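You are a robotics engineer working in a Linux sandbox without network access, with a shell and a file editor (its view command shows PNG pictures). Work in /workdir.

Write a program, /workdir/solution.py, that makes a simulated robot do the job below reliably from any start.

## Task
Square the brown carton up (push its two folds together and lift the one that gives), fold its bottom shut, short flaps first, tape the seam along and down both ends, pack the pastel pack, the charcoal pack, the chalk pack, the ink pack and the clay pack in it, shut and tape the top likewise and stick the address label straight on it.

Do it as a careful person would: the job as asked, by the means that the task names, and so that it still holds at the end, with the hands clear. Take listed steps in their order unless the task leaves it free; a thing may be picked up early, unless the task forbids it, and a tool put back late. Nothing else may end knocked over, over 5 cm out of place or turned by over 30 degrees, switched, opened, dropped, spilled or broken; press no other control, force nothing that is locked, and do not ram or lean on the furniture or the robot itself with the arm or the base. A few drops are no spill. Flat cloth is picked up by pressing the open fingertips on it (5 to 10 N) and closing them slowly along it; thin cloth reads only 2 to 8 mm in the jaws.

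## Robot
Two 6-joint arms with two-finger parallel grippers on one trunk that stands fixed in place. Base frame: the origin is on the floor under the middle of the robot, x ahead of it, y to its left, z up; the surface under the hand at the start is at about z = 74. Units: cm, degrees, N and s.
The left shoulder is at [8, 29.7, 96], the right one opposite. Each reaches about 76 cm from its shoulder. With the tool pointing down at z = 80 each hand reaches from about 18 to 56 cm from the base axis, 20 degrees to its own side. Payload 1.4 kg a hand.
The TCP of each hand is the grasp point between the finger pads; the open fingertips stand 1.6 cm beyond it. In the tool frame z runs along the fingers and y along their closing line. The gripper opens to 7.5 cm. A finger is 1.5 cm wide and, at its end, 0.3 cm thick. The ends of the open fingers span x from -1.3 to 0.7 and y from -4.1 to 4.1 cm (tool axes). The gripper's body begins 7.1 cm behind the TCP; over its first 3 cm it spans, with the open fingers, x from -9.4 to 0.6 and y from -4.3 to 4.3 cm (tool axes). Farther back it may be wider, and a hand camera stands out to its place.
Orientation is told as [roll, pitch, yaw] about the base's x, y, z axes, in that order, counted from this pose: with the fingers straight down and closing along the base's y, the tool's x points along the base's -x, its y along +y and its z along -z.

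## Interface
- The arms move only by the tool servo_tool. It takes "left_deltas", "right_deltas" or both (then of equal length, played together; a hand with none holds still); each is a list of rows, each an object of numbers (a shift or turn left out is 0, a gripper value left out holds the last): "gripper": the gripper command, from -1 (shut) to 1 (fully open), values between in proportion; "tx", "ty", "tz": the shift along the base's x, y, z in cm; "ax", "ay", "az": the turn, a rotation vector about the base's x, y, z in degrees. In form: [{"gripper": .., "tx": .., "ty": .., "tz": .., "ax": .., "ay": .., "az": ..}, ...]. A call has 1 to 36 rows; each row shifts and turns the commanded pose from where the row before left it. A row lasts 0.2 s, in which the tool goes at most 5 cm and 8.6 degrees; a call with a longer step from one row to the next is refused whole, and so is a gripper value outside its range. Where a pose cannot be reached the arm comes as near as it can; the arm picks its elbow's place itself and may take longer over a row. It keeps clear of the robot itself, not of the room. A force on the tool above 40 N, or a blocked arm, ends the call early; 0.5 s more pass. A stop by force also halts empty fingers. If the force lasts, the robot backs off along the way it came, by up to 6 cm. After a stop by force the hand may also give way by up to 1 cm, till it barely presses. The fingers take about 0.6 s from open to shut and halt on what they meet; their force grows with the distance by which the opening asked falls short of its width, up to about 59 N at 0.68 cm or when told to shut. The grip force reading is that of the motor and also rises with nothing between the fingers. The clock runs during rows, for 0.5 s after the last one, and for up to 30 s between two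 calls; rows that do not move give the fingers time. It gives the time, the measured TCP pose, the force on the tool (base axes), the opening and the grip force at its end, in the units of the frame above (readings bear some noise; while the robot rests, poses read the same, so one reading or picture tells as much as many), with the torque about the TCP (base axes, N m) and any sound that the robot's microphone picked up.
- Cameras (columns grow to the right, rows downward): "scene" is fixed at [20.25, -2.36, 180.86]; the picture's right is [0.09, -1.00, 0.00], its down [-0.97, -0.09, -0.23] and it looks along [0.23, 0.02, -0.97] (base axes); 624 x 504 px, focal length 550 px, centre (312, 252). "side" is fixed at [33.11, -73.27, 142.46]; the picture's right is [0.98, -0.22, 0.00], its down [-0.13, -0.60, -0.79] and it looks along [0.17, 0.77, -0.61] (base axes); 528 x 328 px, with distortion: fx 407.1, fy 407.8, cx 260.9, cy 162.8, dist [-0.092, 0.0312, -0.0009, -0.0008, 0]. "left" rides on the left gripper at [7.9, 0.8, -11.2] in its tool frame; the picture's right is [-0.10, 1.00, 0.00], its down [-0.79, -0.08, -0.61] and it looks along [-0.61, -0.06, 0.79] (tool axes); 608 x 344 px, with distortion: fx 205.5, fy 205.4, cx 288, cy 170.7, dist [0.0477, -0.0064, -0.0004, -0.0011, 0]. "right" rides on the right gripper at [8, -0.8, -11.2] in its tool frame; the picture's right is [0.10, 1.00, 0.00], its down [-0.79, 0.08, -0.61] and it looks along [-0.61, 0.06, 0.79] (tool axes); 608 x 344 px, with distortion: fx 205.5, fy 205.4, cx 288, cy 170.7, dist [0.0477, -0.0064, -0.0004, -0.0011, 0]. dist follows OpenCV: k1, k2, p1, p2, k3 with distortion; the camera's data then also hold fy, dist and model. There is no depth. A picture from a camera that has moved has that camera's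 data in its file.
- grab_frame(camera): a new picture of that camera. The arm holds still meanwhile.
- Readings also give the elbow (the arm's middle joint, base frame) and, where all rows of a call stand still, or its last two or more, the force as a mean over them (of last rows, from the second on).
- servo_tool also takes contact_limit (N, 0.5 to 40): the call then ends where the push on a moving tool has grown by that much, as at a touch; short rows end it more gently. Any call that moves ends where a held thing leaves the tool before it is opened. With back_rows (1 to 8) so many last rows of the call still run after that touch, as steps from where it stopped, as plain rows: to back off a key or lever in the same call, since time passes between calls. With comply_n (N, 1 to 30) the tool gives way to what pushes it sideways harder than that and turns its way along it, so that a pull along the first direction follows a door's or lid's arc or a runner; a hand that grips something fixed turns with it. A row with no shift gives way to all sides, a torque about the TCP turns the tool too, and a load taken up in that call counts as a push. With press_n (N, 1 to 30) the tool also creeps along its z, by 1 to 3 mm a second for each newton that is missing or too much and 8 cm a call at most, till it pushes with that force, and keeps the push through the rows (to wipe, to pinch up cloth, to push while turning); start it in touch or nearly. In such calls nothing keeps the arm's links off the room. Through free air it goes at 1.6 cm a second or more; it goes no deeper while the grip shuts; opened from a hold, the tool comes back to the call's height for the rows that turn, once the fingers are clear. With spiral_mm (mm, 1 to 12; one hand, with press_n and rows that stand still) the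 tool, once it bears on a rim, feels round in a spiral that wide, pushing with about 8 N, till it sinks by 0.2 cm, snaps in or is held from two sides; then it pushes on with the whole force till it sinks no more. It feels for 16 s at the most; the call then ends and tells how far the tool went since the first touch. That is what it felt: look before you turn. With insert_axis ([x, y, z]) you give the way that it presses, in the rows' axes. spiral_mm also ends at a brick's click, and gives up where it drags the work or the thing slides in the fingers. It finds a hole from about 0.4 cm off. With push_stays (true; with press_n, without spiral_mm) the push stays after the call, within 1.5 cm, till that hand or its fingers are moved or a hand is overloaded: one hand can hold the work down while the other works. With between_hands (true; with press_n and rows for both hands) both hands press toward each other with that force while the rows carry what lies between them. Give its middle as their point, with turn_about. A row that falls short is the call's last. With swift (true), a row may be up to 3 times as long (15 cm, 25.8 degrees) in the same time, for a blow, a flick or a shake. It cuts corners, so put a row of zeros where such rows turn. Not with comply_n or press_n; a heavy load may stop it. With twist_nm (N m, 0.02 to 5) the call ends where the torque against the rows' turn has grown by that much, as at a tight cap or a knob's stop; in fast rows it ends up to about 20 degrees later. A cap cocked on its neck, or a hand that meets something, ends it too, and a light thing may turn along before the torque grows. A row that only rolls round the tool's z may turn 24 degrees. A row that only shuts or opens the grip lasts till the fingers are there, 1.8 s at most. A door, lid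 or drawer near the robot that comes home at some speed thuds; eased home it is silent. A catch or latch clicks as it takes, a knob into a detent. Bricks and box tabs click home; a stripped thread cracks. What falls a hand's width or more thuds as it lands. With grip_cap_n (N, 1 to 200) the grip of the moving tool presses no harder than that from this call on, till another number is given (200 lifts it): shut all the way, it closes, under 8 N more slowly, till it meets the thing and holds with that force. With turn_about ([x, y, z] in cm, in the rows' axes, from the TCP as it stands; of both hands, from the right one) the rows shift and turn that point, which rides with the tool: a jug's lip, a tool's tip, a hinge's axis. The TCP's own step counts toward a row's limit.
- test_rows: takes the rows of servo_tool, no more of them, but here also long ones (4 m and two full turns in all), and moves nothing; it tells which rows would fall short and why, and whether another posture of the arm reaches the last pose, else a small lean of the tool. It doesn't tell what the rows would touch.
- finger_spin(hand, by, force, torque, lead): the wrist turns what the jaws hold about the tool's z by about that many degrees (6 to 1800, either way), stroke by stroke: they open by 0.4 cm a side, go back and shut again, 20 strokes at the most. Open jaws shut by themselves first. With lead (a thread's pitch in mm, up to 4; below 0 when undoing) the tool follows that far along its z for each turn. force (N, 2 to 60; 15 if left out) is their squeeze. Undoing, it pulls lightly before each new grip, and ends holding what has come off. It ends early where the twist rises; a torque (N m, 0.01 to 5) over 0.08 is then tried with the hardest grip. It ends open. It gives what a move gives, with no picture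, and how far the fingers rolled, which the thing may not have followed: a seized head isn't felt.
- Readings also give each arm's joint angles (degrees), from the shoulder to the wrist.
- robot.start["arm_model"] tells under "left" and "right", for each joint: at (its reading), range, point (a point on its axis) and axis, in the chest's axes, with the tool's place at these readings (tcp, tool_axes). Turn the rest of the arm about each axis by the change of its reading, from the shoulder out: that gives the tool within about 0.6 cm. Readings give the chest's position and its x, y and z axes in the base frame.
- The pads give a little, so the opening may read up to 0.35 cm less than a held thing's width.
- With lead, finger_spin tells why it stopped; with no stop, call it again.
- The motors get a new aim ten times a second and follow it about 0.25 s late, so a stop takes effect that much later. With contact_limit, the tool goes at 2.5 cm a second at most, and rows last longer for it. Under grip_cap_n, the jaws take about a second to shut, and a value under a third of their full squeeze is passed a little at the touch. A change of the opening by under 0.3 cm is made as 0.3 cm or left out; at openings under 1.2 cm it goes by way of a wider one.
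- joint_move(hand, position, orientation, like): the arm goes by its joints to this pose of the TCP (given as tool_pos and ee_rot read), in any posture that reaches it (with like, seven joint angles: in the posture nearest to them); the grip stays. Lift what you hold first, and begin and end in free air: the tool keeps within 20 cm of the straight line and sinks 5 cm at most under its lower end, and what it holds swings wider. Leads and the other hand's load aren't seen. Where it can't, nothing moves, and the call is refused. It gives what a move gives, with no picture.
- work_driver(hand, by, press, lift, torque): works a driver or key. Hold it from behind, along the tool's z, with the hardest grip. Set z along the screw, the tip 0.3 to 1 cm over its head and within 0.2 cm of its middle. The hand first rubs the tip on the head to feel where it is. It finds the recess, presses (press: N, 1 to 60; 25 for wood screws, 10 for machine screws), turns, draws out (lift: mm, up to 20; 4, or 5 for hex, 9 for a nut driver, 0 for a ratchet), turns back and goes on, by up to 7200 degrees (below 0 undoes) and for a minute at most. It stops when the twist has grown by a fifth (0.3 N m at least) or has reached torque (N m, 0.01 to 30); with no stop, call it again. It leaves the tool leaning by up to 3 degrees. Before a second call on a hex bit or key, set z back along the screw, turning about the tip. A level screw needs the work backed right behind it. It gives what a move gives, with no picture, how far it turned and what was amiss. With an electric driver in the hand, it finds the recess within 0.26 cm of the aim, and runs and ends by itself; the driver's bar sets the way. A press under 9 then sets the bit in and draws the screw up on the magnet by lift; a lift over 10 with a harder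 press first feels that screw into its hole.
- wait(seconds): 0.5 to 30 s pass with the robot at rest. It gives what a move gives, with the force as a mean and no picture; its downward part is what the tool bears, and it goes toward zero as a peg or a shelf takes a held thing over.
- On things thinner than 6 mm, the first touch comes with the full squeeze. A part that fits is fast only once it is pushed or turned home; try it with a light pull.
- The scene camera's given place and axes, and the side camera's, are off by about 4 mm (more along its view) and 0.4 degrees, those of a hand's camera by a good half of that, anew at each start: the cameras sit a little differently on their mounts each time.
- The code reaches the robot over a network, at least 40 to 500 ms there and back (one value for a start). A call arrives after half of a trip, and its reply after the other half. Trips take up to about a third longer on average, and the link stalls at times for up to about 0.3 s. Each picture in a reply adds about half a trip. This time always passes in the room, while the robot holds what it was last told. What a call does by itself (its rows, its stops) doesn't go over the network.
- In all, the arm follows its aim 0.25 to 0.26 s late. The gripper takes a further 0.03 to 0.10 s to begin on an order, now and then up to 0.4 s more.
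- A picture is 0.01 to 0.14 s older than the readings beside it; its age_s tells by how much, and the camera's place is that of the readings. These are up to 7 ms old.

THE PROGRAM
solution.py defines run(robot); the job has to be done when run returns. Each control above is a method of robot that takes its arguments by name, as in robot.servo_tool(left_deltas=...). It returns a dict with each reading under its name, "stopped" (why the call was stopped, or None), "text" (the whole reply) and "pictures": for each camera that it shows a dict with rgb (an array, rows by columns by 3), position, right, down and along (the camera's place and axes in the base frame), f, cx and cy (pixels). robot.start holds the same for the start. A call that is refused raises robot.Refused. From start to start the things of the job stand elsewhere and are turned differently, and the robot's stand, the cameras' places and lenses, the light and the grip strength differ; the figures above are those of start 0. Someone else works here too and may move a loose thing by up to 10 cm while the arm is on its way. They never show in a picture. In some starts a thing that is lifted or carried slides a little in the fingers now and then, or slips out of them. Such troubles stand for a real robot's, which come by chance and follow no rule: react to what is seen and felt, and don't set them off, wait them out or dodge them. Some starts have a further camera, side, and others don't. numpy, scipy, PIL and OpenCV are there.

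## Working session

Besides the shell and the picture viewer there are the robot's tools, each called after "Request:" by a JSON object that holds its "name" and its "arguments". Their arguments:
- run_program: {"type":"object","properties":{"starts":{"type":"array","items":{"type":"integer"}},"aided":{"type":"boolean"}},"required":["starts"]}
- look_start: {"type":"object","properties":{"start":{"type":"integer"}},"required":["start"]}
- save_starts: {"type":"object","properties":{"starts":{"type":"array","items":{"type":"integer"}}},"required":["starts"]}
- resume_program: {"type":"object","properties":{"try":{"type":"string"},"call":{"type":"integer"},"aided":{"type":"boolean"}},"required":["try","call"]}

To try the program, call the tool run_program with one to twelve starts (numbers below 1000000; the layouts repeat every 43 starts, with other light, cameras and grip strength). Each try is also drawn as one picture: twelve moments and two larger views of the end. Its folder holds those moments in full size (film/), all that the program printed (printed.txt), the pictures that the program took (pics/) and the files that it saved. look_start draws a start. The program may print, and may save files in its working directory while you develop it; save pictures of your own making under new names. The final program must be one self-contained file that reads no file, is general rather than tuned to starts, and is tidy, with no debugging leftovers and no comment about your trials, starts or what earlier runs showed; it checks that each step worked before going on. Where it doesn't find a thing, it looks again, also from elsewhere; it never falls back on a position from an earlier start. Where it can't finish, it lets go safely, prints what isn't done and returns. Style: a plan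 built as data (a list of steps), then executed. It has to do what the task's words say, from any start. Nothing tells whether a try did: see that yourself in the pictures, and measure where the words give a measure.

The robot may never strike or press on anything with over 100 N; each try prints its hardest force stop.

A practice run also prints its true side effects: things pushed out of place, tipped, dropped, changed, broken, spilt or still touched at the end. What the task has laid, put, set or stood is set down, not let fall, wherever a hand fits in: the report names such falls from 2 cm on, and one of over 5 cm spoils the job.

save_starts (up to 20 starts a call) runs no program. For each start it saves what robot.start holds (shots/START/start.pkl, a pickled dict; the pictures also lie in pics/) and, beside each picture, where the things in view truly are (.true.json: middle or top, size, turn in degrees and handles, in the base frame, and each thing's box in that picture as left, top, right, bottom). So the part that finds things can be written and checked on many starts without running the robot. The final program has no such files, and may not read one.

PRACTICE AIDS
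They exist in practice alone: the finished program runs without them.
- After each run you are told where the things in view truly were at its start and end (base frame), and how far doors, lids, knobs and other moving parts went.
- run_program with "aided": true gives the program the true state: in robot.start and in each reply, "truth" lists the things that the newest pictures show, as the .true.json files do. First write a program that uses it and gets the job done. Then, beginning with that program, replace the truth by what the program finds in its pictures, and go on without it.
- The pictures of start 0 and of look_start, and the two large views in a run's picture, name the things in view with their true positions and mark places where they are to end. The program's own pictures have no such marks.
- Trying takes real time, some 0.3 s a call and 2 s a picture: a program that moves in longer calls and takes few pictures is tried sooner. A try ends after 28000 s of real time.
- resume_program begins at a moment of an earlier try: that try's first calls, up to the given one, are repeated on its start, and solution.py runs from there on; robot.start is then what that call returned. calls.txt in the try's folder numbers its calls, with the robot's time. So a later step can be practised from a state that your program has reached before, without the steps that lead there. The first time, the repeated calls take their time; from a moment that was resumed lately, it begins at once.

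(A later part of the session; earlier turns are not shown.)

```bash
cd /workdir; cat parts/p7* parts/p9*
```

```text
# ---------------------------------------------------------------- the tape gun; a grasp is the hand's pose in the gun's axes

PLAIN = (vec(1.5, 0, -0.8), DOWN)
REVERSED = (vec(5, 0, -0.8), turn(Y, -25) @ np.diag([1.0, -1.0, -1.0]))
LEG_CONTRAST, SEAM_CONTRAST = 0.17, 0.07
GUN_BALLS = np.array([(*ROLL, 5.5), (23.3, -3, 1.3, 1.8), (23.3, -3, -1.3, 1.8), (19.5, 0, 0, 2.7)] + [(x, 0, 0, 1.5) for x in (-5, -2, 1, 4)])


def gun_grip(place, grasp, up=0):
    return compose((at_height(place, GUN_Z + up), turn(Z, place[2])), grasp)


def in_hand(grasp, points):
    return (points - grasp[0]) @ grasp[1]


def carrying(pose, grasp, weight=4.5, force=0 * Z):
    """The aim that makes up for the gun's weight and pushes its roller with a force."""
    loads = ((GUN_WEIGHT_AT, weight * Z), (ROLLER, force))
    q = sum(inverse("right", *pushing("right", pose, in_hand(grasp, spot), load))[0] for spot, load in loads) - inverse("right", *pose)[0]
    return forward("right", np.clip(q, JOINT_LOW + 1, JOINT_HIGH - 1))[:2]


def gun_room(job, place, grasp):
    return job.room("right", [gun_grip(place, grasp, up) for up in (0, 8)], 6, ("table", "gun"))


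def take_gun(job, grasp):
    for _ in range(3):
        known = job.places["gun"]
        job.travel("right", gun_grip(known, grasp, 6), width=6, hold=2)
        if not job.seek(job.view("right"), "gun"):
            job.seek(job.view(), "gun")
        if norm((job.places["gun"] - known)[:2]) < 2.5:
            break
    over, pose = (gun_grip(job.places["gun"], grasp, up) for up in (4, 0))
    if margin("right", over, pose) < 0:
        over, pose = (gun_grip((*job.places["gun"][:2], known[2]), grasp, up) for up in (4, 0))
    job.line("right", over, hold=1)
    job.settle("right", over[0], 0.3, 1)
    job.shift("right", -4 * Z, speed=1.5, hold=1)
    job.settle("right", pose[0], 0.25)
    job.grip("right", 0, grip_cap_n=200)
    dbg(job, "gun taken", job.width("right"), "truth")
    if not 1.7 < job.width("right") < 2.7:
        raise Failed("the fingers missed the gun's handle")
    job.forget("gun")
    job.places.setdefault("gun home", job.places["gun"])
    job.grasp = grasp
    job.hold("right", "gun", np.c_[in_hand(grasp, GUN_BALLS[:, :3]), GUN_BALLS[:, 3]])
    job.line("right", *[carrying(shifted(pose, up * Z), grasp) for up in (2.5, 7)], speed=1.5)
    dbg(job, "lifted", "gun")


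def put_gun(job, place):
    job.travel("right", carrying(gun_grip(place, job.grasp, 7), job.grasp))
    job.line("right", carrying(gun_grip(place, job.grasp, 2.5), job.grasp), speed=1.5)
    job.line("right", gun_grip(place, job.grasp, 0.2), speed=0.6, hold=1)
    job.grip("right", 6)
    job.hold("right", None)
    job.note("gun", place)
    job.line("right", gun_grip(place, job.grasp, 7))


def choose_gun_place(job):
    """A place beside the work where the gun lies turned so far that the hand can take it either way round."""
    def cost(place):
        centres = on(place, GUN_BALLS[:, :3], GUN_Z)
        gap = min((block_distance(job.solids[name], centres) - GUN_BALLS[:, 3]).min() for name in ("cloth", "feeder"))
        gap = min(gap, (norm(centres[:, :2] - job.work) - GUN_BALLS[:, 3]).min() - 16, centres[0, 0] - job.front - 4, place[0] - job.front,
                  *[(block_distance(solid, centres) - GUN_BALLS[:, 3]).min() - 2.5 for solid in in_the_way])
        return 0.1 * norm((place - job.places["gun"]) * (1, 1, 0.3)) + 3 * max(0, 3 - gap)

    def strain(place):
        rooms = [gun_room(job, place, grasp) for grasp in (PLAIN, REVERSED)]
        return sum(0.5 * max(0, 14 - joints) + 3 * max(0, 1.5 - gap) for joints, gap in rooms)

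    flat = choose_flat_place(job, "gun")
    in_the_way = (job.solids["carton"], standing(flat, (37.5, 25, 1.2)), standing(flat, (41, 14, 6)), block(lying_spot(job) - 6 * Y, (12.5, 12, 16)))
    return cheapest([vec(x, y, yaw) for x in range(20, 54, 2) for y in range(-52, -24, 2) for yaw in range(25, 95, 7)], cost, strain)


def fetch_gun(job, grasp):
    """Takes the gun. Where it lies wrongly for this grasp, it is first laid at its rest with the other one."""
    place, spare = job.find("gun"), PLAIN if grasp is REVERSED else REVERSED
    if gun_room(job, place, grasp)[0] < 0 < gun_room(job, place, spare)[0]:
        take_gun(job, spare)
        put_gun(job, job.places["gun rest"])
    take_gun(job, grasp)


def turn_gun(job):
    """Lays the gun so that the hand can take it the way that taping needs."""
    job.places["gun rest"] = choose_gun_place(job)
    fetch_gun(job, PLAIN)
    put_gun(job, job.places["gun rest"])


def return_gun(job):
    home = job.places["gun home"]
    fetch_gun(job, PLAIN)
    put_gun(job, home)
    job.park("right")
    error = job.find("gun") - home
    if norm(error[:2]) > 3 or abs(wrap(error[2])) > 15:
        raise Failed("the gun is not back at its place")


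def seam_pose(job, up, s=7.8):
    along = axes(job.places["carton"])[0]
    return placing(FACE, at_height(job.places["carton"], job.crease + LID + up) + s * along, frame(-sin(40) * along - cos(40) * Z, along))


def hold_seam(job):
    """Presses both long flaps flat with the open fingers of the left hand."""
    for _ in range(3):
        job.travel("left", seam_pose(job, 8), width=OPEN, hold=1)
        if not job.moved("carton"):
            break
    if astray(job.places["carton"][:3], vec(*job.work, TAPING_YAW)) > 2.2:
        raise Failed("the carton has been moved")
    job.line("left", seam_pose(job, 4.5), hold=1)
    job.settle("left", seam_pose(job, 4.5)[0])
    correction = 0 * Z
    for up, force, width in ((3, 5, OPEN), (2, 9, OPEN), (1, 13, OPEN), (0.3, 17, OPEN), (0, 17, 6.2), (0, 17, 5)):
        job.line("left", pushing("left", shifted(seam_pose(job, up), correction), FACE, -force * Z), width=width, speed=1)
        error = job.pose("left")[0] - seam_pose(job, up)[0]
        correction -= 0.6 * error * (1, 1, 0)
        dbg(job, "seam", error @ np.array([*axes(job.places["carton"]), Z]).T, "truth")
        if norm(error[:2]) > 2.5 or error[2] < -2:
            raise Failed("the fingers slid off the long flaps")
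    gap = on(job.places["carton"], [(s, b, LID) for s in (-3.4, 0) for b in (-4.5, 4.5)], job.crease)
    inside, count = job.view().share([gap], "mat", "green", "blue", "red")
    dbg(job, "lid", 100 * inside, count)
    if error[2] > 1.5 or count > 200 and inside > 0.15:
        raise Failed("a long flap stayed open", back=2)


class Roller:
    """Guides the gun's roller in the plane of the seam: s along it from the carton's middle, up from the lid.

    The gun's weight makes it sway towards the robot, the more the steeper it stands.
    """

    def __init__(self, job):
        self.job, self.lag, self.aside = job, 0, 0
        self.origin = at_height(job.places["carton"], job.crease + LID)
        self.along, self.across = axes(job.places["carton"])

    def sway(self, tilt):
        return self.aside + np.interp(tilt, (38, 70), (1, 1.7))

    def aim(self, s, up, tilt, ahead=0, lift=0):
        point = self.origin + s * self.along + up * Z + (self.sway(tilt) + 0.6 * self.lag) * self.across
        gun = placing(ROLLER, point, frame(-self.across, -cos(tilt) * self.along - sin(tilt) * Z))
        return carrying(compose(gun, REVERSED), REVERSED, 2.5, ahead * self.along + lift * Z)

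    def go(self, *steps, speed=0.8):
        """Goes through steps of (s, up, the gun's tilt, force ahead, force up), and tells where the roller is."""
        self.job.line("right", *[self.aim(*step) for step in steps], speed=speed, spin=4)
        at = self.job.spot("right", in_hand(REVERSED, ROLLER)) - self.origin
        dbg(self.job, "roller", vec(*steps[-1]), vec(at @ self.along, at[2], at @ self.across), self.lag, None, "roller")
        self.lag = np.clip(self.sway(steps[-1][2]) + 0.6 * self.lag - at @ self.across, -4, 4)
        return at @ self.along, at[2]


def tape_up_first_end(job, roller):
    """Rolls up the far end wall and over its edge. Where no tape is heard to run, it starts again a little to one side."""
    job.travel("right", roller.aim(-17.5, -2.5, 76), hold=2)
    low = -8.7 - roller.go((-17, -2.5, 76))[1]
    job.sounds = ""
    for roller.aside, last in ((0, False), (1.3, False), (-1.3, False), (0, True)):
        roller.go((-16.5, -2.5, 76), (-16, low, 76))
        wall, up = roller.go((-12.6, low, 76, 3), (-12.6, low, 76, 7))
        for height in np.arange(up + 2, 5, 1.2):
            s, up = roller.go((wall, height, np.interp(up, (-4, 0), (76, 71)), 6 if up < -1.5 else 4.5, 3))
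            if s > wall + 1 or not last and up > -1.8 and "rip" not in job.sounds:
                break
        if s > wall + 1:
            break
    roller.go((wall + 2, 1.7, 69), (wall + 2, 1.2, 69, 0, -5))
    for s in np.linspace(wall + 2, -4.6, 4)[1:]:
        if roller.go((s, 1.2, 69, 0.5, -5))[0] < s - 3:
            raise Failed("the roller did not get over the first edge")


def anchor_pose(job, up, aside=4.2):
    return placing(TIP, on(job.places["carton"], (-3, -aside, 0.4 + up), job.crease + LID), leaning(268, 62, 0))


def tape_down_second_end(job, roller):
    job.line("left", seam_pose(job, 0.5, 9.3), seam_pose(job, 3, 11), seam_pose(job, 4, 15), speed=1.5)
    job.shift("left", vec(3, 14, 0))
    for s in (-1, 2.5, 6):
        roller.go((s, 1.2, 60 - 2 * s, 0.5, -5))
    job.travel("left", anchor_pose(job, 3), width=3, hold=1)
    job.settle("left", anchor_pose(job, 3)[0], 0.3, 1)
    job.line("left", anchor_pose(job, 0), pushing("left", anchor_pose(job, 0), TIP, -18 * Z), speed=0.9)
    edge, level = roller.go((7, 1.2, 38, 0, -5))
    for goal in np.arange(7.8, 17, 0.8):
        s, up = roller.go((goal, 1.2, 38, 0, -5))
        if up < level - 1:
            break
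        edge = s
    for up in (-0.7, 0, 0.7):
        if roller.go((edge + 1.6, level + up, 38))[1] > level - 2.8:
            break
    for up, force in ((-2.1, 4), (-2.1, 9), (-3.5, 10), (-5.2, 10), (-6.8, 10)):
        if roller.go((edge + 0.9, level + up, 38, -force))[1] > level - 0.8:
            raise Failed("the roller slipped back over the edge")
    roller.go((edge + 0.9, -5.5, 55, -7))
    roller.go((edge + 2.5, -5, 57))
    dbg(job, "cut", "truth")
    job.line("left", anchor_pose(job, 0), anchor_pose(job, 3, 7.5), speed=2)
    dbg(job, "anchor off", "truth")
    job.travel("left", ASIDE)
    dbg(job, "aside", "truth")
    roller.go((edge + 3, 4, 50), (edge - 3, 8, 45), speed=2)
    dbg(job, "gun off", "truth")


def tape(job):
    steer(job, TAPING_YAW + 2)
    fetch_gun(job, REVERSED)
    job.find("carton")
    hold_seam(job)
    flaps, job.flaps = job.flaps, dict.fromkeys(FLAPS, 90)
    job.note("carton", job.places["carton"])
    job.moved("carton")
    roller = Roller(job)
    try:
        tape_up_first_end(job, roller)
    except Failed:
        job.flaps = flaps
        raise
    tape_down_second_end(job, roller)
    put_gun(job, job.places["gun rest"])
    job.find("carton")


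def contrast(view, centre, along, across):
    """How much more orange, and how much glossier, a spot is than the card on both sides of it; nothing is known of a hidden spot."""
    tones = []
    for aside in (0, -5, 5):
        seen = view.outline([centre + aside * across + np.array([(0.6 * a * along + b * across) for a in (-1, 1) for b in (-1, 1)])]) > 0
        seen &= view.colours != HIDDEN
        tones.append(np.log(np.median(view.rgb[seen], 0) + 4) if seen.sum() > 5 else np.full(3, np.nan))
    red, _, blue = tones[0] - (tones[1] + tones[2]) / 2
    return red - blue, red


def tape_leg(job, hand):
    """The contrasts down a hand's end of the carton, seen with that hand's camera."""
    place = job.places["carton"]
    along, across = axes(place)
    job.travel(hand, Clamp(job, job.crease + 2, 56, 0, 0).pose(hand, place, 4), width=0, hold=1)
    view, edge = job.view(hand), at_height(place, job.crease + LID) + SIDE[hand] * HALF_LONG * along
    dbg(job, hand, vec(*[100 * max(contrast(view, edge - down * Z, Z, across)) for down in range(1, 10)]).round())
    return vec(*[contrast(view, edge - down * Z, Z, across) for down in (1.5, 2.6, 3.7)])


def check_tape(job, yaw):
    """Turns the carton to the hands, and looks down both its ends and along the seam."""
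    steer(job, yaw)
    bare = {f"{hand} end": tape_leg(job, hand).max(1) < LEG_CONTRAST for hand in SIDE}
    view, (along, across), top = job.view(), axes(job.places["carton"]), at_height(job.places["carton"], job.crease + LID)
    bare["seam"] = np.max([contrast(view, top + s * along, along, across) for s in range(-9, 10, 2)], 1) < SEAM_CONTRAST
    dbg(job, "tape", 100 * np.max([contrast(view, top + s * along, along, across) for s in range(-9, 10, 2)], 1))
    for name, spots in bare.items():
        if spots.any():
            raise Failed(f"the tape does not cover the {name}", back=1)


# ---------------------------------------------------------------- the label

LABEL_YAW, LABEL_ASIDE = 80, 2.8


def label_pose(edge, yaw, depth, pitch, skew):
    """The pose that holds a label so deep from the middle of its near edge, with the hand skewed in the label's plane."""
    ahead = turn(Z, yaw) @ X
    rotation = frame(cos(pitch) * ahead - sin(pitch) * Z, -Z) @ turn(Z, 90) @ turn(Y, skew)
    return placing(0.8 * Z, edge + (depth - 0.8) * ahead, rotation)


def feeder_pose(place, depth, skew):
    return label_pose(on(place, (-LABEL[0] / 2, 0, 0), LABEL_Z), place[2], depth, 28, skew)


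def choose_skew(job):
    """The hand's skew that leaves the arm the most room, at the feeder and over the carton."""
    def mark(skew):
        joints, gap = job.room("right", [feeder_pose(job.places["label"], depth, skew) for depth in (-2, 1.7)], 4.5, ("feeder",))
        over_lid = label_pose(on(job.places["carton"], (-LABEL[0] / 2, 0, 2), UPRIGHT), LABEL_YAW, 1.7, 30, skew)
        return min(joints, margin("right", over_lid), 12) + 3 * min(gap, 2) - 0.1 * abs(skew)

    return max(range(-35, 36, 5), key=mark)


def take_label(job):
    """Draws the label off its feeder by the end that stands over."""
    steer(job, LABEL_YAW, 1.8)
    job.find("label")
    for _ in range(3):
        place, job.skew = job.places["label"], choose_skew(job)
        before, at = (feeder_pose(place, depth, job.skew) for depth in (-2, 1.7))
        job.travel("right", before, width=4.5, hold=1)
        if not job.moved("label"):
            break
    job.settle("right", before[0])
    job.shift("right", at[0] - before[0], speed=1, hold=1)
    job.settle("right", at[0])
    job.grip("right", 0, grip_cap_n=200)
    job.hold("right", "label", np.array([(x, 0, z, 1.5) for x in (-2.5, 2.5) for z in (3, 7, 10)]))
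    job.line("right", shifted(at, 9 * (Z - axes(place)[0])), speed=1, hold=1)
    dbg(job, "label taken", job.skew, job.width("right"), "label")


def over_label(place, s, up, b=0):
    return placing(TIP, on(place, (s, b, up), UPRIGHT + LID), leaning(-60, 40))


def dab(job, place, s, b=0):
    """Presses a spot of the label with the left hand's fingertips."""
    pose = over_label(place, s, 0, b)
    job.line("left", over_label(place, s, 1.8, b), speed=1.5)
    job.line("left", pose, pushing("left", pose, TIP, -8 * Z), speed=1, hold=3)


def lay_label(job):
    """Lays the label along the lid, pins its free end and draws the right hand's fingers from under the other."""
    def held(s, up):
        return label_pose(on(place, (s, 0, up + 0.3), UPRIGHT + LID), place[2], 1.7, 30, job.skew)

    job.find("carton")
    for _ in range(3):
        carton = job.places["carton"]
        place = vec(*on(carton, (0, LABEL_ASIDE, 0))[:2], carton[2])
        job.travel("right", held(-3.5, 10), hold=1)
        if not job.moved("carton"):
            break
    job.settle("right", held(-3.5, 10)[0])
    job.line("right", held(-3.5, 6.5), held(-5.2, 3.5), held(-5.7, 1.2), speed=1, hold=1)
    job.settle("right", held(-5.7, 1.2)[0], 0.3, 1)
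    job.hold("right", None)
    view = job.view()
    seen = find_label(view, UPRIGHT + LID + 0.6, place)
    dbg(job, "label down", seen, place, "label")
    if seen is None and find_label(view, LABEL_Z, job.places["label"]) is not None:
        raise Failed("the label stayed on its feeder", back=1)
    if seen is not None and 4 < abs(wrap(seen[2] - place[2], 180)) < 25:
        place[2] -= wrap(seen[2] - place[2], 180)
        job.line("right", held(-5.7, 1.2), speed=1, spin=2, hold=1)
    job.travel("left", over_label(place, 4, 4), width=0, hold=1)
    dab(job, place, 4)
    job.line("right", held(-5.7, 1.8), width=1.6, hold=3)
    job.line("right", held(-8.5, 2.2), speed=0.6)
    job.line("right", held(-12.5, 3), held(-16, 6), speed=1.5)
    job.line("left", over_label(place, 4, 0), over_label(place, 4, 6))


def find_laid_label(job):
    job.park(*SIDE)
    carton = job.find("carton")
    for view in job.views("carton"):
        place = find_label(view, UPRIGHT + LID, carton)
        dbg(job, "label seen", place, carton, "label")
        if place is not None:
            return vec(place[0], place[1], carton[2] + wrap(place[2] - carton[2], 180))
    raise Failed("the label is not to be seen on the lid")


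def press_label(job):
    """Presses the label down all over, from its pinned end on, and looks whether it lies straight."""
    place = find_laid_label(job)
    job.travel("left", over_label(place, 2.5, 4), width=0, hold=1)
    for s, b in ((2.2, 0), (0, 0), (-2.2, 0), (-4.5, 0), (-4.5, 2.4), (0, 2.4), (4.5, 2.4), (4.5, -2.4), (0, -2.4), (-4.5, -2.4)):
        dab(job, place, s, b)
        job.line("left", over_label(place, s, 1.8, b))
    job.shift("left", 6 * Z)
    if abs(find_laid_label(job)[2] - job.places["carton"][2]) > 8:
        raise Failed("the label is askew")


# ---------------------------------------------------------------- the plan

PLAN = [
    ("look round", survey),
    *[(f"learn where the {hand} hand is", calibrate, hand) for hand in SIDE],
    ("clear the work place", clear_work_place),
    ("lay the gun ready", turn_gun),
    ("make room at the carton's left fold", clear_left_fold),
    ("square the carton up", square),
    ("stand it bottom up", stand_up),
    *[(f"fold the bottom's {name} short flap", fold_short, name) for name in ("right", "left")],
    *[(f"fold the bottom's {name} long flap", fold_long, name) for name in ("far", "near")],
    ("tape the bottom", tape),
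    ("check the bottom's tape", check_tape, 90),
    ("turn it over", turn_over),
    *[(f"pack the {name} pack", pack, name) for name in PACKS],
    *[(f"fold the top's {name} short flap", fold_short, name) for name in ("right", "left")],
    *[(f"fold the top's {name} long flap", fold_long, name) for name in ("far", "near")],
    ("tape the top", tape),
    ("check the top's tape", check_tape, LABEL_YAW),
    ("take the label", take_label),
    ("lay the label on", lay_label),
    ("press the label down", press_label),
    ("put the gun back", return_gun),
]


def let_go(job):
    """Eases every push, puts down what the hands carry, and draws them back."""
    job.follow({hand: [job.pose(hand)] for hand in SIDE}, speed=1.5, may_stop=True)
    job.anchors.clear()
    for hand in SIDE:
        if job.width(hand) < 1 and job.held[hand] != "label":
            job.hold(hand, None)
        if job.width(hand) > 0.1 and not job.held[hand]:
            job.grip(hand, min(job.width(hand) + 2, OPEN))
        if norm(job.aim[hand][0] - PARKED[hand][0]) > 3:
            job.line(hand, backed(job.aim[hand], 3), shifted(backed(job.aim[hand], 4), 5 * Z), speed=2, may_stop=True)
    if job.held["right"] == "gun":
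        put_gun(job, job.places["gun rest"])
    if job.held["left"]:
        put_pack_back(job)
    job.park(*SIDE)


def attempt(job, words, step, *arguments):
    """Runs a step. Where it goes wrong, it tells the trouble."""
    try:
        step(job, *arguments)
    except Exception as trouble:
        dbg(job, "trouble")
        print(f"Could not {words}: {trouble}")
        return trouble
    return None


def execute(job, number=0):
    """Goes through the plan, with three tries for each step. Tells what is not done."""
    tries, undone = [0] * len(PLAN), []
    while number < len(PLAN):
        dbg(job, "step", number)
        trouble = attempt(job, *PLAN[number])
        if trouble is None:
            dbg(job, "done", number)
            number += 1
            continue
        for _ in range(2):
            if attempt(job, "let go", let_go) is None:
                break
        tries[number] += 1
        if tries[number] < 3:
            number -= getattr(trouble, "back", 0)
        else:
            last = number + 1 if PLAN[number][1] in (check_tape, return_gun) else len(PLAN) - ("gun home" in job.places)
            undone += [words for words, *_ in PLAN[number:last]]
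            number = last
    return undone


def run(robot):
    undone = execute(Job(robot))
    print("Not done: " + "; ".join(undone) if undone else "The carton is packed, taped and labelled.")
```

```bash
cd /workdir; cat parts/p8*; cat dev/lg.sh dev/tr.sh; cat solution.py | head -30
```

```text
# ---------------------------------------------------------------- the packs

PAD = vec(-0.3, 0, 0.9)
# Two stacks in the middle, clear of the short flaps' swing: how far across, the height of what is beneath, and the turn.
# The hand goes a little farther across than there is room, so that the light carton's wall comes to lie against it.
BERTHS = {"pastel": (5, 74.8, 0), "charcoal": (-4.6, 74.8, 0), "chalk": (-4.3, 77, 0), "ink": (5, 77.2, 0), "clay": (-4, 79.8, 90)}


def pack_pose(top, yaw, pitch=0, roll=0):
    return placing(PAD, top - Z, turn(Z, yaw) @ turn(X, roll) @ turn(Y, -pitch) @ DOWN)


def pack_opening(name):
    return min(PACKS[name][1][1] + 2.6, OPEN)


def pack_grasp(job, name, place):
    """The most upright (yaw, pitch, roll) with which the left hand can take a pack, if there is one."""
    top = at_height(place, TABLE + PACKS[name][1][2])
    grasps = [(place[2] + flip, pitch, roll) for pitch in (0, 5, -5, 10, -10, 15, -15) for roll in (0, 5, -5, 10, -10) for flip in (0, 180)]
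    for grasp in sorted(grasps, key=lambda g: abs(g[1]) + 2 * abs(g[2])):
        pose = pack_pose(top, *grasp)
        joints, gap = job.room("left", [pose, backed(pose, 5)], pack_opening(name), (name, "table"))
        if joints > 4 and gap > 0.4:
            return grasp
    return None


def lane(job, name, way):
    """Points that cover what a pack sweeps on a way."""
    return np.vstack([footprint(job.places[name] + share * way, PACKS[name][1]) for share in np.linspace(0.2, 1, 7)])


def drag_ways(job, name, near, avoid):
    """Shifts that bring a pack clear of the work place and of circles to avoid, and into easy reach if it has to come near; the best first."""
    place, ways, circles = job.places[name], [], np.array([(*job.work, 16), *avoid])
    for x in np.arange(job.front + 7, 70, 2):
        for y in range(12, 44, 2):
            way, reach = vec(x - place[0], y - place[1], 0), norm(vec(x, y) - arm_base("left")[:2])
            end = footprint(place + way, PACKS[name][1])
            if 24 < reach < (51 if near else 64) and norm(way) > 2 and (norm(end[:, None, :2] - circles[:, :2]) > circles[:, 2]).all():
                on_way, at_end = job.gap(lane(job, name, way), name), job.gap(end, name)
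                if at_end > 0.5:
                    ways.append((norm(way) + 0.7 * max(0, reach - 47) + 8 * max(0, 3 - at_end) + 12 * max(0, 1 - on_way), *way))
    return [vec(*way[1:]) for way in sorted(ways)[:80]]


def plan_drag(job, name, near, avoid):
    """The pose with the shut fingertips on a pack's top, and the way to draw it, if there is one.

    Best are steep fingers, which do not slide, on the rear of the top, where they do not tip it.
    """
    place, size = job.places[name], PACKS[name][1]
    outward, ways = heading(at_height(place, 0) - arm_base("left")), drag_ways(job, name, near, avoid)
    for leans, rear, gap in (((10, 20, 30, 39), 1, 1.5), ((30, 36, 41, 0, -15), 0.4, 1), ((20, 30, 36, 41, 0, -15), 0, 0.3), ((60, 66), 1, 0.3)):
        rotations = np.array([leaning(outward + aside, lean, roll) for lean in leans for aside in (0, 25, -25, 60) for roll in (0, 60, -60, 105, -105)])
        for way in ways:
            rim = ((size[:2] / 2 - 0.9) / (abs(unit(way) @ turn(Z, place[2])[:, :2]) + 1e-6)).min()
            heel = at_height(place, TABLE + size[2]) - rear * rim * unit(way)
            points = heel + np.array([2.5 * Z, *np.linspace(0 * Z, way, 6)])[:, None] - rotations @ TIP
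            q, margins = inverse("left", points, np.broadcast_to(rotations, (*points.shape, 3)))
            free = (margins.min(0) > 1.5) & (job.clearance("left", q, 0, (name, "table", *PACKS) if gap < 1 else (name, "table"), other=False).min(0) > gap)
            if free.any() and (not near or pack_grasp(job, name, place + way)):
                return placing(TIP, heel, rotations[free.argmax()]), way
    return None, None


def drag(job, name, near=False, avoid=(), first=True):
    """Draws a pack out of the way, or near; or else the pack that hinders this. Tells whether the hand could get at one."""
    place, (start, way) = job.places[name], plan_drag(job, name, near, avoid)
    swept, room = (lane(job, name, 0 * Z), 5) if start is None else (lane(job, name, way), 0)
    gap, other = min([(block_distance(job.solids[other], swept).min(), other) for other in PACKS.keys() & job.solids.keys() - {name}], default=(9, None))
    if first and gap < room and drag(job, other, avoid=[*avoid, *[(x, y, room + 2.5) for x, y, _ in swept]], first=False):
        return True
    if start is None:
        return False
    job.travel("left", shifted(start, 2.5 * Z), width=0, hold=1)
    if job.seek_near(name) > 1.5:
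        return True
    start = shifted(start, (job.places[name] - place) * (1, 1, 0))
    job.line("left", shifted(job.aim["left"], start[0] + 1.5 * Z - job.pose("left")[0]), speed=1, hold=1)
    job.settle("left", start[0] + 1.5 * Z, 0.25, 1)
    lag = (job.aim["left"][0] - job.pose("left")[0]) * (1, 1, 0)
    job.line("left", shifted(start, lag), pushing("left", shifted(start, lag), TIP, -5 * Z), speed=0.6, hold=1)
    dbg(job, "drag", name, place, way, np.degrees(np.arccos(-start[1][2, 2])), turn_between(DOWN, start[1]))
    level = job.spot("left", TIP)[2]
    for share in np.linspace(0, 1, int(norm(way) / 4) + 2)[1:]:
        job.line("left", pushing("left", shifted(start, share * way), TIP, 2.5 * unit(way) - 5 * Z), speed=1.2)
        if abs(job.spot("left", TIP)[2] - level) > 0.8:
            break
    job.line("left", job.pose("left"), shifted(job.pose("left"), 4 * Z), speed=1.5, hold=1)
    dbg(job, "dragged", name, job.spot("left", TIP), "slide")
    job.note(name, place + way)
    job.seek_near(name)
    return True


def clear_work_place(job):
    """Draws aside the packs that lie where the carton is to stand, or behind that."""
    for name in PACKS:
        for tried in range(4):
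            if job.places[name][1] < job.work[1] + 9.5 or norm(footprint(job.places[name], PACKS[name][1])[:, :2] - job.work).min() < 12.5:
                drag(job, name, first=tried < 2)


def clear_left_fold(job):
    """Draws aside the packs that would keep the left hand from its fold."""
    place = choose_flat_place(job)
    for name in PACKS:
        if fold_room(job, place)[0] > fold_room(job, place, name)[0] + 1.5:
            drag(job, name, avoid=[(*on(place, (22, 0, 0))[:2], 7)], first=False)


def seize(job, name):
    """Takes a pack from the table, having looked at it from close by."""
    size, pose = PACKS[name][1], None
    for tried in range(9):
        grasp = pack_grasp(job, name, job.places[name])
        if grasp is None:
            pose = None
            if not drag(job, name, near=True, first=tried < 3):
                raise Failed(f"the {name} pack cannot be drawn near")
            continue
        looked, pose = pose, pack_pose(at_height(job.places[name], TABLE + size[2]), *grasp)
        if looked and norm(looked[0] - pose[0]) < 1.5 and norm(turn_between(looked[1], pose[1])) < 20:
            break
        job.travel("left", backed(pose, 4.5), width=pack_opening(name), hold=2)
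        job.seek_near(name)
    else:
        raise Failed(f"the {name} pack cannot be reached")
    over = backed(pose, 2.8)
    job.line("left", shifted(over, job.aim["left"][0] - job.pose("left")[0]), speed=1.5, hold=1)
    job.settle("left", over[0], 0.2)
    job.shift("left", pose[0] - over[0], speed=0.6, hold=1)
    job.settle("left", pose[0], 0.35, 1)
    job.grip("left", 0, grip_cap_n=12)
    if abs(job.width("left") - size[1]) > 0.5:
        raise Failed(f"the fingers missed the {name} pack")
    place = find_pack(job.view("left"), name, around(job.places[name], 8))
    point, rotation = job.pose("left")
    offset = 0 if place is None else (at_height(place, point[2]) - point - rotation @ PAD) @ unit(rotation[:, 0] * (1, 1, 0))
    dbg(job, "seized", name, grasp, job.width("left"), offset, "pack")
    job.forget(name)
    job.hold("left", name, np.array([(x * size[0], 0, size[2] / 2, 2.8) for x in (-0.25, 0.25)]))
    job.pack_taken_at = pose
    job.line("left", backed(job.aim["left"], 5), speed=2)
    return np.clip(offset, -1, 1)


def put_pack_back(job):
    name, pose = job.held["left"], job.pack_taken_at
    job.travel("left", backed(pose, 6), hold=1)
    job.line("left", backed(pose, 2), backed(pose, -0.1), speed=0.7, hold=1)
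    job.grip("left", pack_opening(name))
    job.hold("left", None)
    job.note(name, job.places[name])
    job.line("left", backed(pose, 6))


def reachable(pose):
    """The pose, tipped away from the left shoulder as far as the arm needs to reach it."""
    axis = np.cross(pose[0] - arm_base("left"), Z)
    tipped = [placing(PAD, pose[0] + pose[1] @ PAD, turn(axis, angle) @ pose[1]) for angle in range(0, 40, 2)]
    return next((option for option in tipped if margin("left", option) > 3), tipped[-1])


def stow(job, name, offset):
    """Lowers the pack in the hand to its berth. The hand's body goes in first, then its camera."""
    size, (aside, floor, twist) = PACKS[name][1], BERTHS[name]
    top, roll = floor + size[2], 0 if twist else 10 * np.sign(aside)

    def pose(s, b, z, rolled=0):
        place = job.places["carton"]
        along, across = axes(place)
        return reachable(pack_pose(at_height(place, z) + s * along + b * across, place[2] + twist - 180, 0, rolled))

    entry, s = ((0, 0.3 * aside), 0) if twist else ((1.5, 0.2 * aside), np.clip(-offset, -0.8, 0.4))
    for _ in range(3):
        job.travel("left", pose(*entry, 94.5 + size[2]), hold=1)
        if not job.moved("carton"):
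            break
    job.line("left", pose(*entry, 91), pose(*entry, 86.5), speed=2, hold=1)
    job.settle("left", pose(*entry, 86.5)[0], 0.3, 1)
    lag = (job.aim["left"][0] - job.pose("left")[0]) * (1, 1, 0)
    way = [pose(0, aside, top + 3)] if twist else [pose(*entry, 84.2), pose(-0.8, entry[1], 83.6), pose(s, aside, max(82, top + 1.3), roll)]
    way.append(pose(s, aside, top + 1.2, roll))
    job.line("left", *[shifted(step, lag) for step in way], speed=1.2, spin=5, hold=1)
    job.settle("left", way[-1][0], 0.3, 1)
    job.shift("left", -1.5 * Z, speed=0.7, hold=1)
    high = job.pose("left")[0][2] - way[-1][0][2] + 1.2
    dbg(job, "stowed", name, high, job.force("left"), "pack")
    if high < 1.8:
        job.grip("left", size[1] + 0.9)
        job.hold("left", None)
    out = backed((job.pose("left")[0], way[-1][1]), 3.2)
    job.line("left", out, *([] if twist else [pose(-0.3, entry[1], max(84, top + 3.5))]), pose(*entry, 87), pose(*entry, 97), speed=2)
    if high >= 1.8:
        raise Failed("the hand did not get down into the carton")


def inside(job, name):
    """Whether a pack is seen in the carton."""
    carton = job.find("carton")
    place = find_pack(job.view(), name, around(carton, 11), BERTHS[name][1])
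    dbg(job, "berth", name, None if place is None else (at_height(place, 0) - at_height(carton, 0)) @ np.array(axes(carton)).T, "pack")
    return place is not None


def pack(job, name):
    if name not in job.solids and inside(job, name):
        return
    steer(job, 90, 2.2)
    job.find(name)
    stow(job, name, seize(job, name))
    job.travel("left", ASIDE)
    if not inside(job, name) and job.seek(job.view(), name):
        raise Failed(f"the {name} pack is not in the carton")
#!/bin/bash
# lg.sh run [from-step] [to-step]
for d in $(ls -d /workdir/runs/$1 /workdir/runs/$1_* 2>/dev/null); do echo "--- $(basename $d)"; sed -n "/===== ${2:-[0-9]*} /,/===== ${3:-99} /p" $d/log.txt | grep -v -E "^ +(File|\^|~|try|g=|raise|g\.tag|route|return|job\.|self\.)|CHECK|Traceback" | sed -E 's/ (bb|fb|lb|rb)90//g; s/ shear (8[6-9]|9[0-4])//; s/ +/ /g; s/\[ /[/g' | cut -c1-${W:-150}; done
#!/bin/bash
# tr.sh RUN : troubles of each start
for d in /workdir/runs/$1_*; do echo "--- $(basename $d) last: $(grep ===== $d/log.txt | tail -1) $(grep UNDONE $d/log.txt)"; awk '/^=====/{st=$2} /TROUBLE/{t=$2; getline; print st,t,$0} /!!/{print st,$0}' $d/log.txt | sed -E 's/Could not [^:]*: //' | cut -c1-${W:-170}; done
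import sys; sys.path.insert(0,'/workdir/dev')
from dv import *
import dv
def run(robot):
    with logged():
        g=auto(robot,'126',14)
        name='pastel'; g.find(name); seize(g,name)
        place=g.places['carton']; along,across=axes(place)
        def pose(s,b,z,rolled=0): return reachable(pack_pose(at_height(place,z)+s*along+b*across,place[2]-180,0,rolled))
        def rep(tag):
            g.call('grab_frame',camera='left'); t=g.truth[name+' pack']; P=g.pose('left'); pad=P[0]+P[1]@PAD
            print(tag,inverse('left',*g.read_pose('left'))[0].round(),np.delete(V(*g.reading['left_joint angles']),2).round(),pad.round(1),'err',(V(*t['centre'])-pad).round(1),'tilt',t['tilt'],round(np.degrees(np.arccos(-P[1][2,2]))),g.force('left'),g.box(None)[0])
        g.travel('left',pose(1.5,1.1,97),hold=1); rep('over')
        for a in ((1.5,1.1,91),(1.5,1.1,86.5),(1.5,1.1,84.2),(-0.8,1.1,83.6),(-0.4,3.7,82,10),(-0.4,3.7,78.4,10),(-0.4,0,78.4,0),(-0.4,-3.7,80,-10)):
            g.line('left',pose(*a),speed=1.2,spin=5,hold=1); rep(a)
```

```bash
cd /workdir; dev/tr.sh 126 2>&1 | cut -c1-220 | head -100
```

```text
--- 126_start16 last: ===== 29 put the gun back UNDONE ['tape the bottom', "check the bottom's tape", 'turn it over', 'pack the pastel pack', 'pack the charcoal pack', 'pack the chalk pack', 'pack the ink pack', 'pack th
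13 [425] the tape does not cover the left end
12 [466] the fingers slid off the long flaps
12 [501] the fingers slid off the long flaps
12 [535] the fingers slid off the long flaps
--- 126_start2 last: ===== 24 tape the top 
25    !! [858] ["left hand out of reach, approached as far as the arm can: row 2 (row 2: the arm would meet the robot's body; short by 0.8 cm and 0.0 degrees)"]
25    !! [859] ["left hand out of reach, approached as far as the arm can: row 1 (row 1: the arm would meet the robot's body; short by 1.8 cm and 0.0 degrees)"]
25 [880] the carton would not follow the fingers
25 [891] the tape does not cover the seam
24    !! [964] stopped in row 3 (left hand): the force on the tool passed its limit at 40 N (the readings are from after the 
24 [964] the move was stopped: stopped in row 3 (left hand): the force on the tool passed its limit at 40 N (the readings are from after the stop); the commanded pose is 
24    !! [1004] stopped in row 2 (left hand): the force on the tool passed its limit at 42 N (the readings are from after the 
24 [1004] the move was stopped: stopped in row 2 (left hand): the force on the tool passed its limit at 42 N (the readings are from after the stop); the commanded pose is
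24    !! [1043] stopped in row 1 (left hand): the force on the tool passed its limit at 41 N (the readings are from after the 
24 [1043] the move was stopped: stopped in row 1 (left hand): the force on the tool passed its limit at 41 N (the readings are from after the stop); the commanded pose is
--- 126_start3 last: ===== 29 put the gun back UNDONE ['stand it bottom up', "fold the bottom's right short flap", "fold the bottom's left short flap", "fold the bottom's far long flap", "fold the bottom's near long flap
7 [121] the fingers missed the flap
7 [132] the fingers missed the flap
7    !! [137] ["left hand out of reach, approached as far as the arm can: row 16 (row 16: the arm would meet the robot's body; short by 1.7 cm and 3.0 degrees)"]
7    !! [142] ["left hand out of reach, approached as far as the arm can: row 9 (row 9: the arm would meet the robot's body; short by 1.7 cm and 4.0 degrees)"]
7    !! [143] ["left hand out of reach, approached as far as the arm can: row 1 (row 1: the arm would meet the robot's body; short by 1.5 cm and 4.0 degrees)"]
7    !! [144] ["left hand out of reach, approached as far as the arm can: row 9 (row 9: the arm would meet the robot's body; short by 3.4 cm and 7.0 degrees)"]
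7    !! [145] ["left hand out of reach, approached as far as the arm can: row 7 (row 7: the arm would meet the robot's body; short by 2.0 cm and 4.0 degrees)"]
7    !! [146] ["left hand out of reach, approached as far as the arm can: row 1 (row 1: the arm would meet the robot's body; short by 2.7 cm and 6.0 degrees)"]
7 [146] the move was stopped: out of reach
7    !! [149] ["left hand out of reach, approached as far as the arm can: row 1 (row 1: the arm would meet the robot's body; short by 1.5 cm and 0.0 degrees)"]
7    !! [150] ["left hand out of reach, approached as far as the arm can: row 1 (row 1: the arm would meet the robot's body; short by 1.6 cm and 0.0 degrees)"]
--- 126_start30 last: ===== 29 put the gun back UNDONE ['pack the clay pack', "fold the top's right short flap", "fold the top's left short flap", "fold the top's far long flap", "fold the top's near long flap", 'tape th
15 [443] the fingers missed the pastel pack
19 [587] the clay is nowhere to be seen
19 [601] the clay is nowhere to be seen
19 [615] the clay is nowhere to be seen
--- 126_start37 last: ===== 29 put the gun back 
25 [895] the tape does not cover the left end
24    !! [964] stopped in row 2 (left hand): the force on the tool passed its limit at 40 N (the readings are from after the 
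24 [964] the move was stopped: stopped in row 2 (left hand): the force on the tool passed its limit at 40 N (the readings are from after the stop); the commanded pose is 
24    !! [1006] stopped in row 1 (left hand): the force on the tool passed its limit at 40 N (the readings are from after the 
24 [1006] the move was stopped: stopped in row 1 (left hand): the force on the tool passed its limit at 40 N (the readings are from after the stop); the commanded pose is
24 [1134] the roller did not get over the first edge
29    !! [1153] stopped in row 4 (right hand): the force on the tool passed its limit at 54 N (the readings are from after the
29 [1153] the move was stopped: stopped in row 4 (right hand): the force on the tool passed its limit at 54 N (the readings are from after the stop); the commanded pose i
--- 126_start48 last: ===== 29 put the gun back UNDONE ['pack the pastel pack', 'pack the charcoal pack', 'pack the chalk pack', 'pack the ink pack', 'pack the clay pack', "fold the top's right short flap", "fold the top
15 [521] the pastel pack cannot be reached
15 [603] the pastel pack cannot be reached
15 [682] the pastel pack cannot be reached
--- 126_start53 last: ===== 29 put the gun back UNDONE []
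8    !! [169] ['right hand out of reach, approached as far as the arm can: row 5 (row 5: the arm would meet the other arm; short by 0.7 cm and 0.0 degrees)']
8 [169] the move was stopped: out of reach
25 [932] the tape does not cover the seam
--- 126_start64 last: ===== 29 put the gun back UNDONE []
--- 126_start69 last: ===== 29 put the gun back UNDONE []
19    !! [573] ["left hand out of reach, approached as far as the arm can: row 1 (row 1: the arm can't take that pose from this posture; short by 0.0 cm and 3.0 degrees)"
20    !! [603] ['right hand out of reach, approached as far as the arm can: row 7 (row 7: the arm would meet the other arm; short by 0.3 cm and 0.0 degrees)']
20 [603] the move was stopped: out of reach
20    !! [604] ['left hand out of reach, approached as far as the arm can: row 1 (row 1: the arm would meet the other arm; short by 0.5 cm and 1.0 degrees)']
--- 126_start7 last: ===== 29 put the gun back UNDONE ['pack the charcoal pack', 'pack the chalk pack', 'pack the ink pack', 'pack the clay pack', "fold the top's right short flap", "fold the top's left short flap", "fol
16 [470] the hand did not get down into the carton
16 [501] the hand did not get down into the carton
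16 [532] the hand did not get down into the carton
--- 126_start78 last: ===== 29 put the gun back UNDONE ["fold the top's left short flap", "fold the top's far long flap", "fold the top's near long flap", 'tape the top', "check the top's tape", 'take the label', 'lay th
12    !! [376] ["right hand out of reach, approached as far as the arm can: row 1 (row 1: the arm can't take that pose from this posture; short by 0.0 cm and 3.0 degrees)
21 [651] the fingers slid off the left flap
21 [670] the fingers slid off the left flap
21 [689] the fingers slid off the left flap
29    !! [701] stopped in row 4 (right hand): the force on the tool passed its limit at 49 N (the readings are from after the
29 [701] the move was stopped: stopped in row 4 (right hand): the force on the tool passed its limit at 49 N (the readings are from after the stop); the commanded pose is
--- 126_start79 last: ===== 29 put the gun back UNDONE ['stand it bottom up', "fold the bottom's right short flap", "fold the bottom's left short flap", "fold the bottom's far long flap", "fold the bottom's near long fla
7 [155] the fingers missed the flap
7    !! [162] ["left hand out of reach, approached as far as the arm can: row 25 (row 25: the arm would meet the robot's body; short by 1.0 cm and 1.0 degrees)"]
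7    !! [163] ["left hand out of reach, approached as far as the arm can: row 1 (row 1: the arm would meet the robot's body; short by 1.8 cm and 2.0 degrees)"]
7    !! [164] ['left hand out of reach, approached as far as the arm can: row 20 (row 20: the arm would meet the other arm; short by 0.7 cm and 1.0 degrees)']
7    !! [165] ['left hand out of reach, approached as far as the arm can: row 15 (row 15: the arm would meet the other arm; short by 1.1 cm and 1.0 degrees)']
7 [165] the move was stopped: out of reach
7    !! [168] ['left hand out of reach, approached as far as the arm can: row 1 (row 1: the arm would meet the other arm; short by 1.5 cm and 0.0 degrees)']
7    !! [171] ['left hand out of reach, approached as far as the arm can: row 15 (row 15: the arm would meet the other arm; short by 3.2 cm and 3.0 degrees)']
7    !! [172] ['left hand out of reach, approached as far as the arm can: row 7 (row 7: the arm would meet the other arm; short by 1.2 cm and 2.0 degrees)']
7    !! [173] ['left hand out of reach, approached as far as the arm can: row 20 (row 20: the arm would meet the other arm; short by 2.2 cm and 2.0 degrees)']
7 [173] the move was stopped: out of reach
7    !! [176] ['left hand out of reach, approached as far as the arm can: row 1 (row 1: the arm would meet the other arm; short by 1.5 cm and 0.0 degrees)']
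```

```bash
cd /workdir; W=170 dev/lg.sh 126_start16 12 14 | head -75
```

```text
--- 126_start16
===== 12 tape the bottom
[266 t474] seek carton [42.8 2.4 155.6 88.4] err [-0.8 0.5 -0.4] bb53 fb50 lb91 rb94
[269 t481] seek carton [42.8 2.4 155.8 88.4] err [-0.8 0.5 -0.2] bb53 fb50 lb91 rb94
[274 t487] seek carton [42.7 0.5 157.8 87.3] err [-0.8 0.6 -1.2] bb53 fb50 lb91 rb94
[274 t487] steer 42 True 10 [42. 0. 155.] [42. 0. 155.] [42.7 0.5 157.8] 
[276 t489] seek carton [42.1 -0.1 155. 87.1] err [-0.8 0.5 -2. ] bb53 fb50 lb91 rb94
[276 t489] steer 42 True 10 [42. 0. 155.] [41.4 -0.4 152.8] [42.1 -0.1 155. ] 
[278 t493] seek carton [42.1 -0.2 155.1 87.1] err [-0.7 0.5 -1.9] bb53 fb50 lb91 rb94
[279 t493] seek gun None 
[282 t501] seek gun None 
[283 t501] seek gun [27.6 -40.3 38. ] err [-0.7 0.1 0. ]
[285 t507] seek gun [27.8 -40.1 38.6] err [-0.5 0.3 0.6]
[290 t513] gun taken 2.2 | c [42.8 -0.6 86.6] yaw 157 bb53 rb94
[292 t515] lifted | handle [0.3 -0.1 -0.4] centre-handle [9.4 1.6 0.3]
[293 t515] seek carton [42.1 -0.1 155.2 87.3] err [-0.8 0.5 -1.8] bb53 rb94
[295 t520] seek carton [42. -0. 155.8 88.4] err [-0.8 0.6 -1.2] bb53 fb50 lb91 rb94
[299 t525] seam [0.8 0.2 -0.4] | c [42.9 -0.5 86.6] yaw 157 bb57 fb52 lb91 rb94
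[301 t526] seam [1. 0.6 -0.8] | c [42.9 -0.5 86.6] yaw 157 bb74 fb64 lb91 rb94
[303 t528] seam [1. 0.5 -1.3] | c [42.9 -0.5 86.6] yaw 157 fb84 lb91 rb94
[305 t530] seam [1. 0.4 -1. ] | c [42.8 -0.6 86.6] yaw 157 fb85 lb91 rb94
[307 t531] seam [0.9 -0.2 -0.9] | c [42.8 -0.8 86.6] yaw 157 bt3 fb88 lb91 rb94
[309 t533] seam [0.8 -0.5 -0.9] | c [42.8 -0.8 86.6] yaw 157 bt3 lb91 rb94
[310 t533] lid 0.0 1226 
[311 t533] seek carton [42.1 -0.1 156.1 89.4] err [-0.7 0.6 -0.9] bt3 lb91 rb94
[314 t543] roller [-17. -2.5 76. ] [-16.4 -4. 0.5] 0 None | true [-15.8 -4.3 -0.3 78.5] F [-1.2 -0.7 -4.6]
[316 t545] roller [-16. -4.7 76. ] [-14.9 -6.3 0.9] 1.2 None | true [-14.6 -6.5 0.4 79. ] F [2.1 0.6 -2.1]
[318 t549] roller [-12.6 -4.7 76. 7. ] [-12.2 -7.1 1.4] 1.5 None | true [-12.5 -7.5 0.5 77.8] F [10.7 -2.5 -2. ]
[320 t551] roller [-12.2 -5.1 76. 6. 3. ] [-12.3 -6.4 1.8] 1.2 None | true [-12.5 -6.6 1.1 76.7] F [9.1 -2.2 -3.7]
[322 t552] roller [-12.2 -3.9 76. 6. 3. ] [-12.3 -6. 1.9] 0.7 None | true [-12.4 -6.1 1. 76.7] F [6.7 -2.6 -6.4]
 SOUND [323] heard: rip
[324 t553] roller [-12.2 -2.7 76. 6. 3. ] [-12.3 -4.3 1.9] 0.2 None | true [-12.4 -4.7 0.9 76. ] F [5.7 -1.6 -7.3]
 SOUND [325] heard: rip
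[326 t555] roller [-12.2 -1.5 76. 6. 3. ] [-12.3 -2.7 1.9] -0.1 None | true [-12.4 -3.1 0.9 76. ] F [3.8 -3.5 -6.6]
[328 t556] roller [-12.2 -0.3 74.4 6. 3. ] [-12.3 -1.8 1.9] -0.2 None | true [-12.4 -1.9 1.2 75.2] F [5.2 -2.8 -6.7]
 SOUND [329] heard: rip
[330 t558] roller [-12.2 0.9 73.3 6. 3. ] [-12.3 -0.5 2. ] -0.3 None | true [-12.4 -0.6 1.2 73.7] F [7.1 -2.4 -6.3]
[332 t559] roller [-12.2 2.1 71.7 4.5 3. ] [-7.7 1.5 3.2] -0.5 None | true [-7.3 1.2 3.3 76.7] F [0.1 -0.1 -3.3]
 SOUND [333] heard: rip
[334 t562] roller [-10.2 1.2 69. 0. -5. ] [-9.3 1.2 1.1] -1.8 None | true [-9. 1.2 0.9 69.9] F [0.1 0.7 2.9]
[336 t564] roller [-8.3 1.2 69. 0.5 -5. ] [-8.9 1.2 1.6] -0.5 None | true [-8.8 1.1 1. 68.2] F [1.7 -0.3 4.3]
[338 t566] roller [-6.5 1.2 69. 0.5 -5. ] [-7.3 1.2 1.9] -0.2 None | true [-7.2 1.1 1.5 67.4] F [4. 0.5 5.7]
[340 t568] roller [-4.6 1.2 69. 0.5 -5. ] [-5.3 1.2 2. ] -0.3 None | true [-5.1 1.2 1.6 67.7] F [2.7 1.2 5. ]
[344 t575] roller [-1. 1.2 62. 0.5 -5. ] [-0.9 1.3 1.8] -0.5 None | true [-0.8 1.1 1.7 61.6] F [3. 0.8 4. ]
 SOUND [345] heard: snap, rip, rip
[346 t578] roller [2.5 1.2 55. 0.5 -5. ] [2.7 1.2 1.6] -0.6 None | true [2.7 1.1 1.5 54.4] F [1.7 0.5 3.5]
 SOUND [347] heard: rip
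[348 t580] roller [6. 1.2 48. 0.5 -5. ] [6. 1.2 1.4] -0.6 None | true [6.1 1.1 1.3 47.2] F [1.8 2.2 3.3]
 SOUND [352] heard: rip
[353 t591] roller [7. 1.2 38. 0. -5. ] [7.2 1.1 0.7] -0.6 None | true [7.3 1. 0.8 38.2] F [1.4 -0.6 1.3]
[355 t592] roller [7.8 1.2 38. 0. -5. ] [7.4 1.1 0.6] -0.0 None | true [7.5 1. 0.6 36.6] F [-0.1 -3. 2.4]
[357 t594] roller [8.6 1.2 38. 0. -5. ] [7.8 1.1 0.6] 0.4 None | true [7.8 1.1 0.3 35.3] F [-0.2 -3.5 1.7]
[359 t595] roller [9.4 1.2 38. 0. -5. ] [8.4 1.1 0.6] 0.6 None | true [8.3 1.1 0.5 34.8] F [0.4 -2.9 0.5]
 SOUND [360] heard: rip
[361 t596] roller [10.2 1.2 38. 0. -5. ] [9.1 1.1 0.7] 0.8 None | true [9.1 1.1 0.7 34.8] F [0.8 -2.8 0.7]
[363 t598] roller [11. 1.2 38. 0. -5. ] [10. 1.1 0.7] 0.7 None | true [9.8 1.2 0.9 34.1] F [1.7 -4. 0.6]
[365 t599] roller [11.8 1.2 38. 0. -5. ] [10.6 1.1 0.7] 0.7 None | true [10.6 1.1 0.7 34.6] F [0.3 -3.4 1.4]
[367 t601] roller [12.6 1.2 38. 0. -5. ] [13.5 -2.3 0.4] 0.7 None | true [13.8 -2.9 1. 39.6] F [-0.5 -1.1 -3.2]
[369 t603] roller [12.2 0.4 38. ] [12.8 -1.4 0.9] 1.1 None | true [13.2 -1.7 1.8 37.3] F [-0.6 -0.5 -3.9]
 SOUND [370] heard: rip
[371 t605] roller [11.5 -1. 38. -4. ] [12. -1.7 1.2] 0.8 None | true [12.7 -2.1 1.8 37.8] F [-3.5 3.5 -2.8]
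[373 t606] roller [11.5 -1. 38. -9. ] [9.8 -1.4 0. ] 0.3 None | true [10. -1.6 0.6 34.1] F [-5.1 3.7 -3.6]
[375 t608] roller [11.5 -2.4 38. -10. ] [9.3 -1.9 -0.2] 1.1 None | true [10.1 -2.3 0.5 34. ] F [-7.1 2.1 -1.9]
[377 t609] roller [11.5 -4.1 38. -10. ] [9.3 -3.5 0.1] 1.9 None | true [10.1 -3.8 0.8 33.8] F [-7.5 1.7 -1.8]
[379 t611] roller [11.5 -5.7 38. -10. ] [9.4 -5.1 0.3] 2.1 None | true [10. -5.3 0.9 33.5] F [-8.2 2.2 -1.1]
 SOUND [380] heard: snap
[381 t614] roller [11.5 -5.5 55. -7. ] [7. -6.1 -1. ] 2.0 None | true [7.7 -6.6 -0.7 46.7] F [-4.8 0.9 -4.1]
[383 t616] roller [13.1 -5. 57. ] [12.4 -6.1 2.2] 3.5 None | true [12.9 -6.8 2.2 56.3] F [-0.6 -3.6 -5.5]
[384 t616] cut | c [47.6 -3.2 86.6] yaw 165 lb92 rb94
[386 t620] anchor off | c [47.6 -3.2 86.6] yaw 165 lb92 rb94
[388 t624] aside | c [47.6 -3.2 86.6] yaw 165 lb92 rb94
[390 t627] roller [7.6 8. 45. ] [8.1 5.1 1.3] 1.3 None | true [13.6 4.9 3.1 45.2] F [1. 0.5 -6.2]
[391 t627] gun off | c [47.6 -3.2 86.6] yaw 165 rb94
[397 t642] seek carton [46.9 -2.7 163.8 88.2] err [-0.7 0.4 -1.2] rb94
===== 13 check the bottom's tape
```

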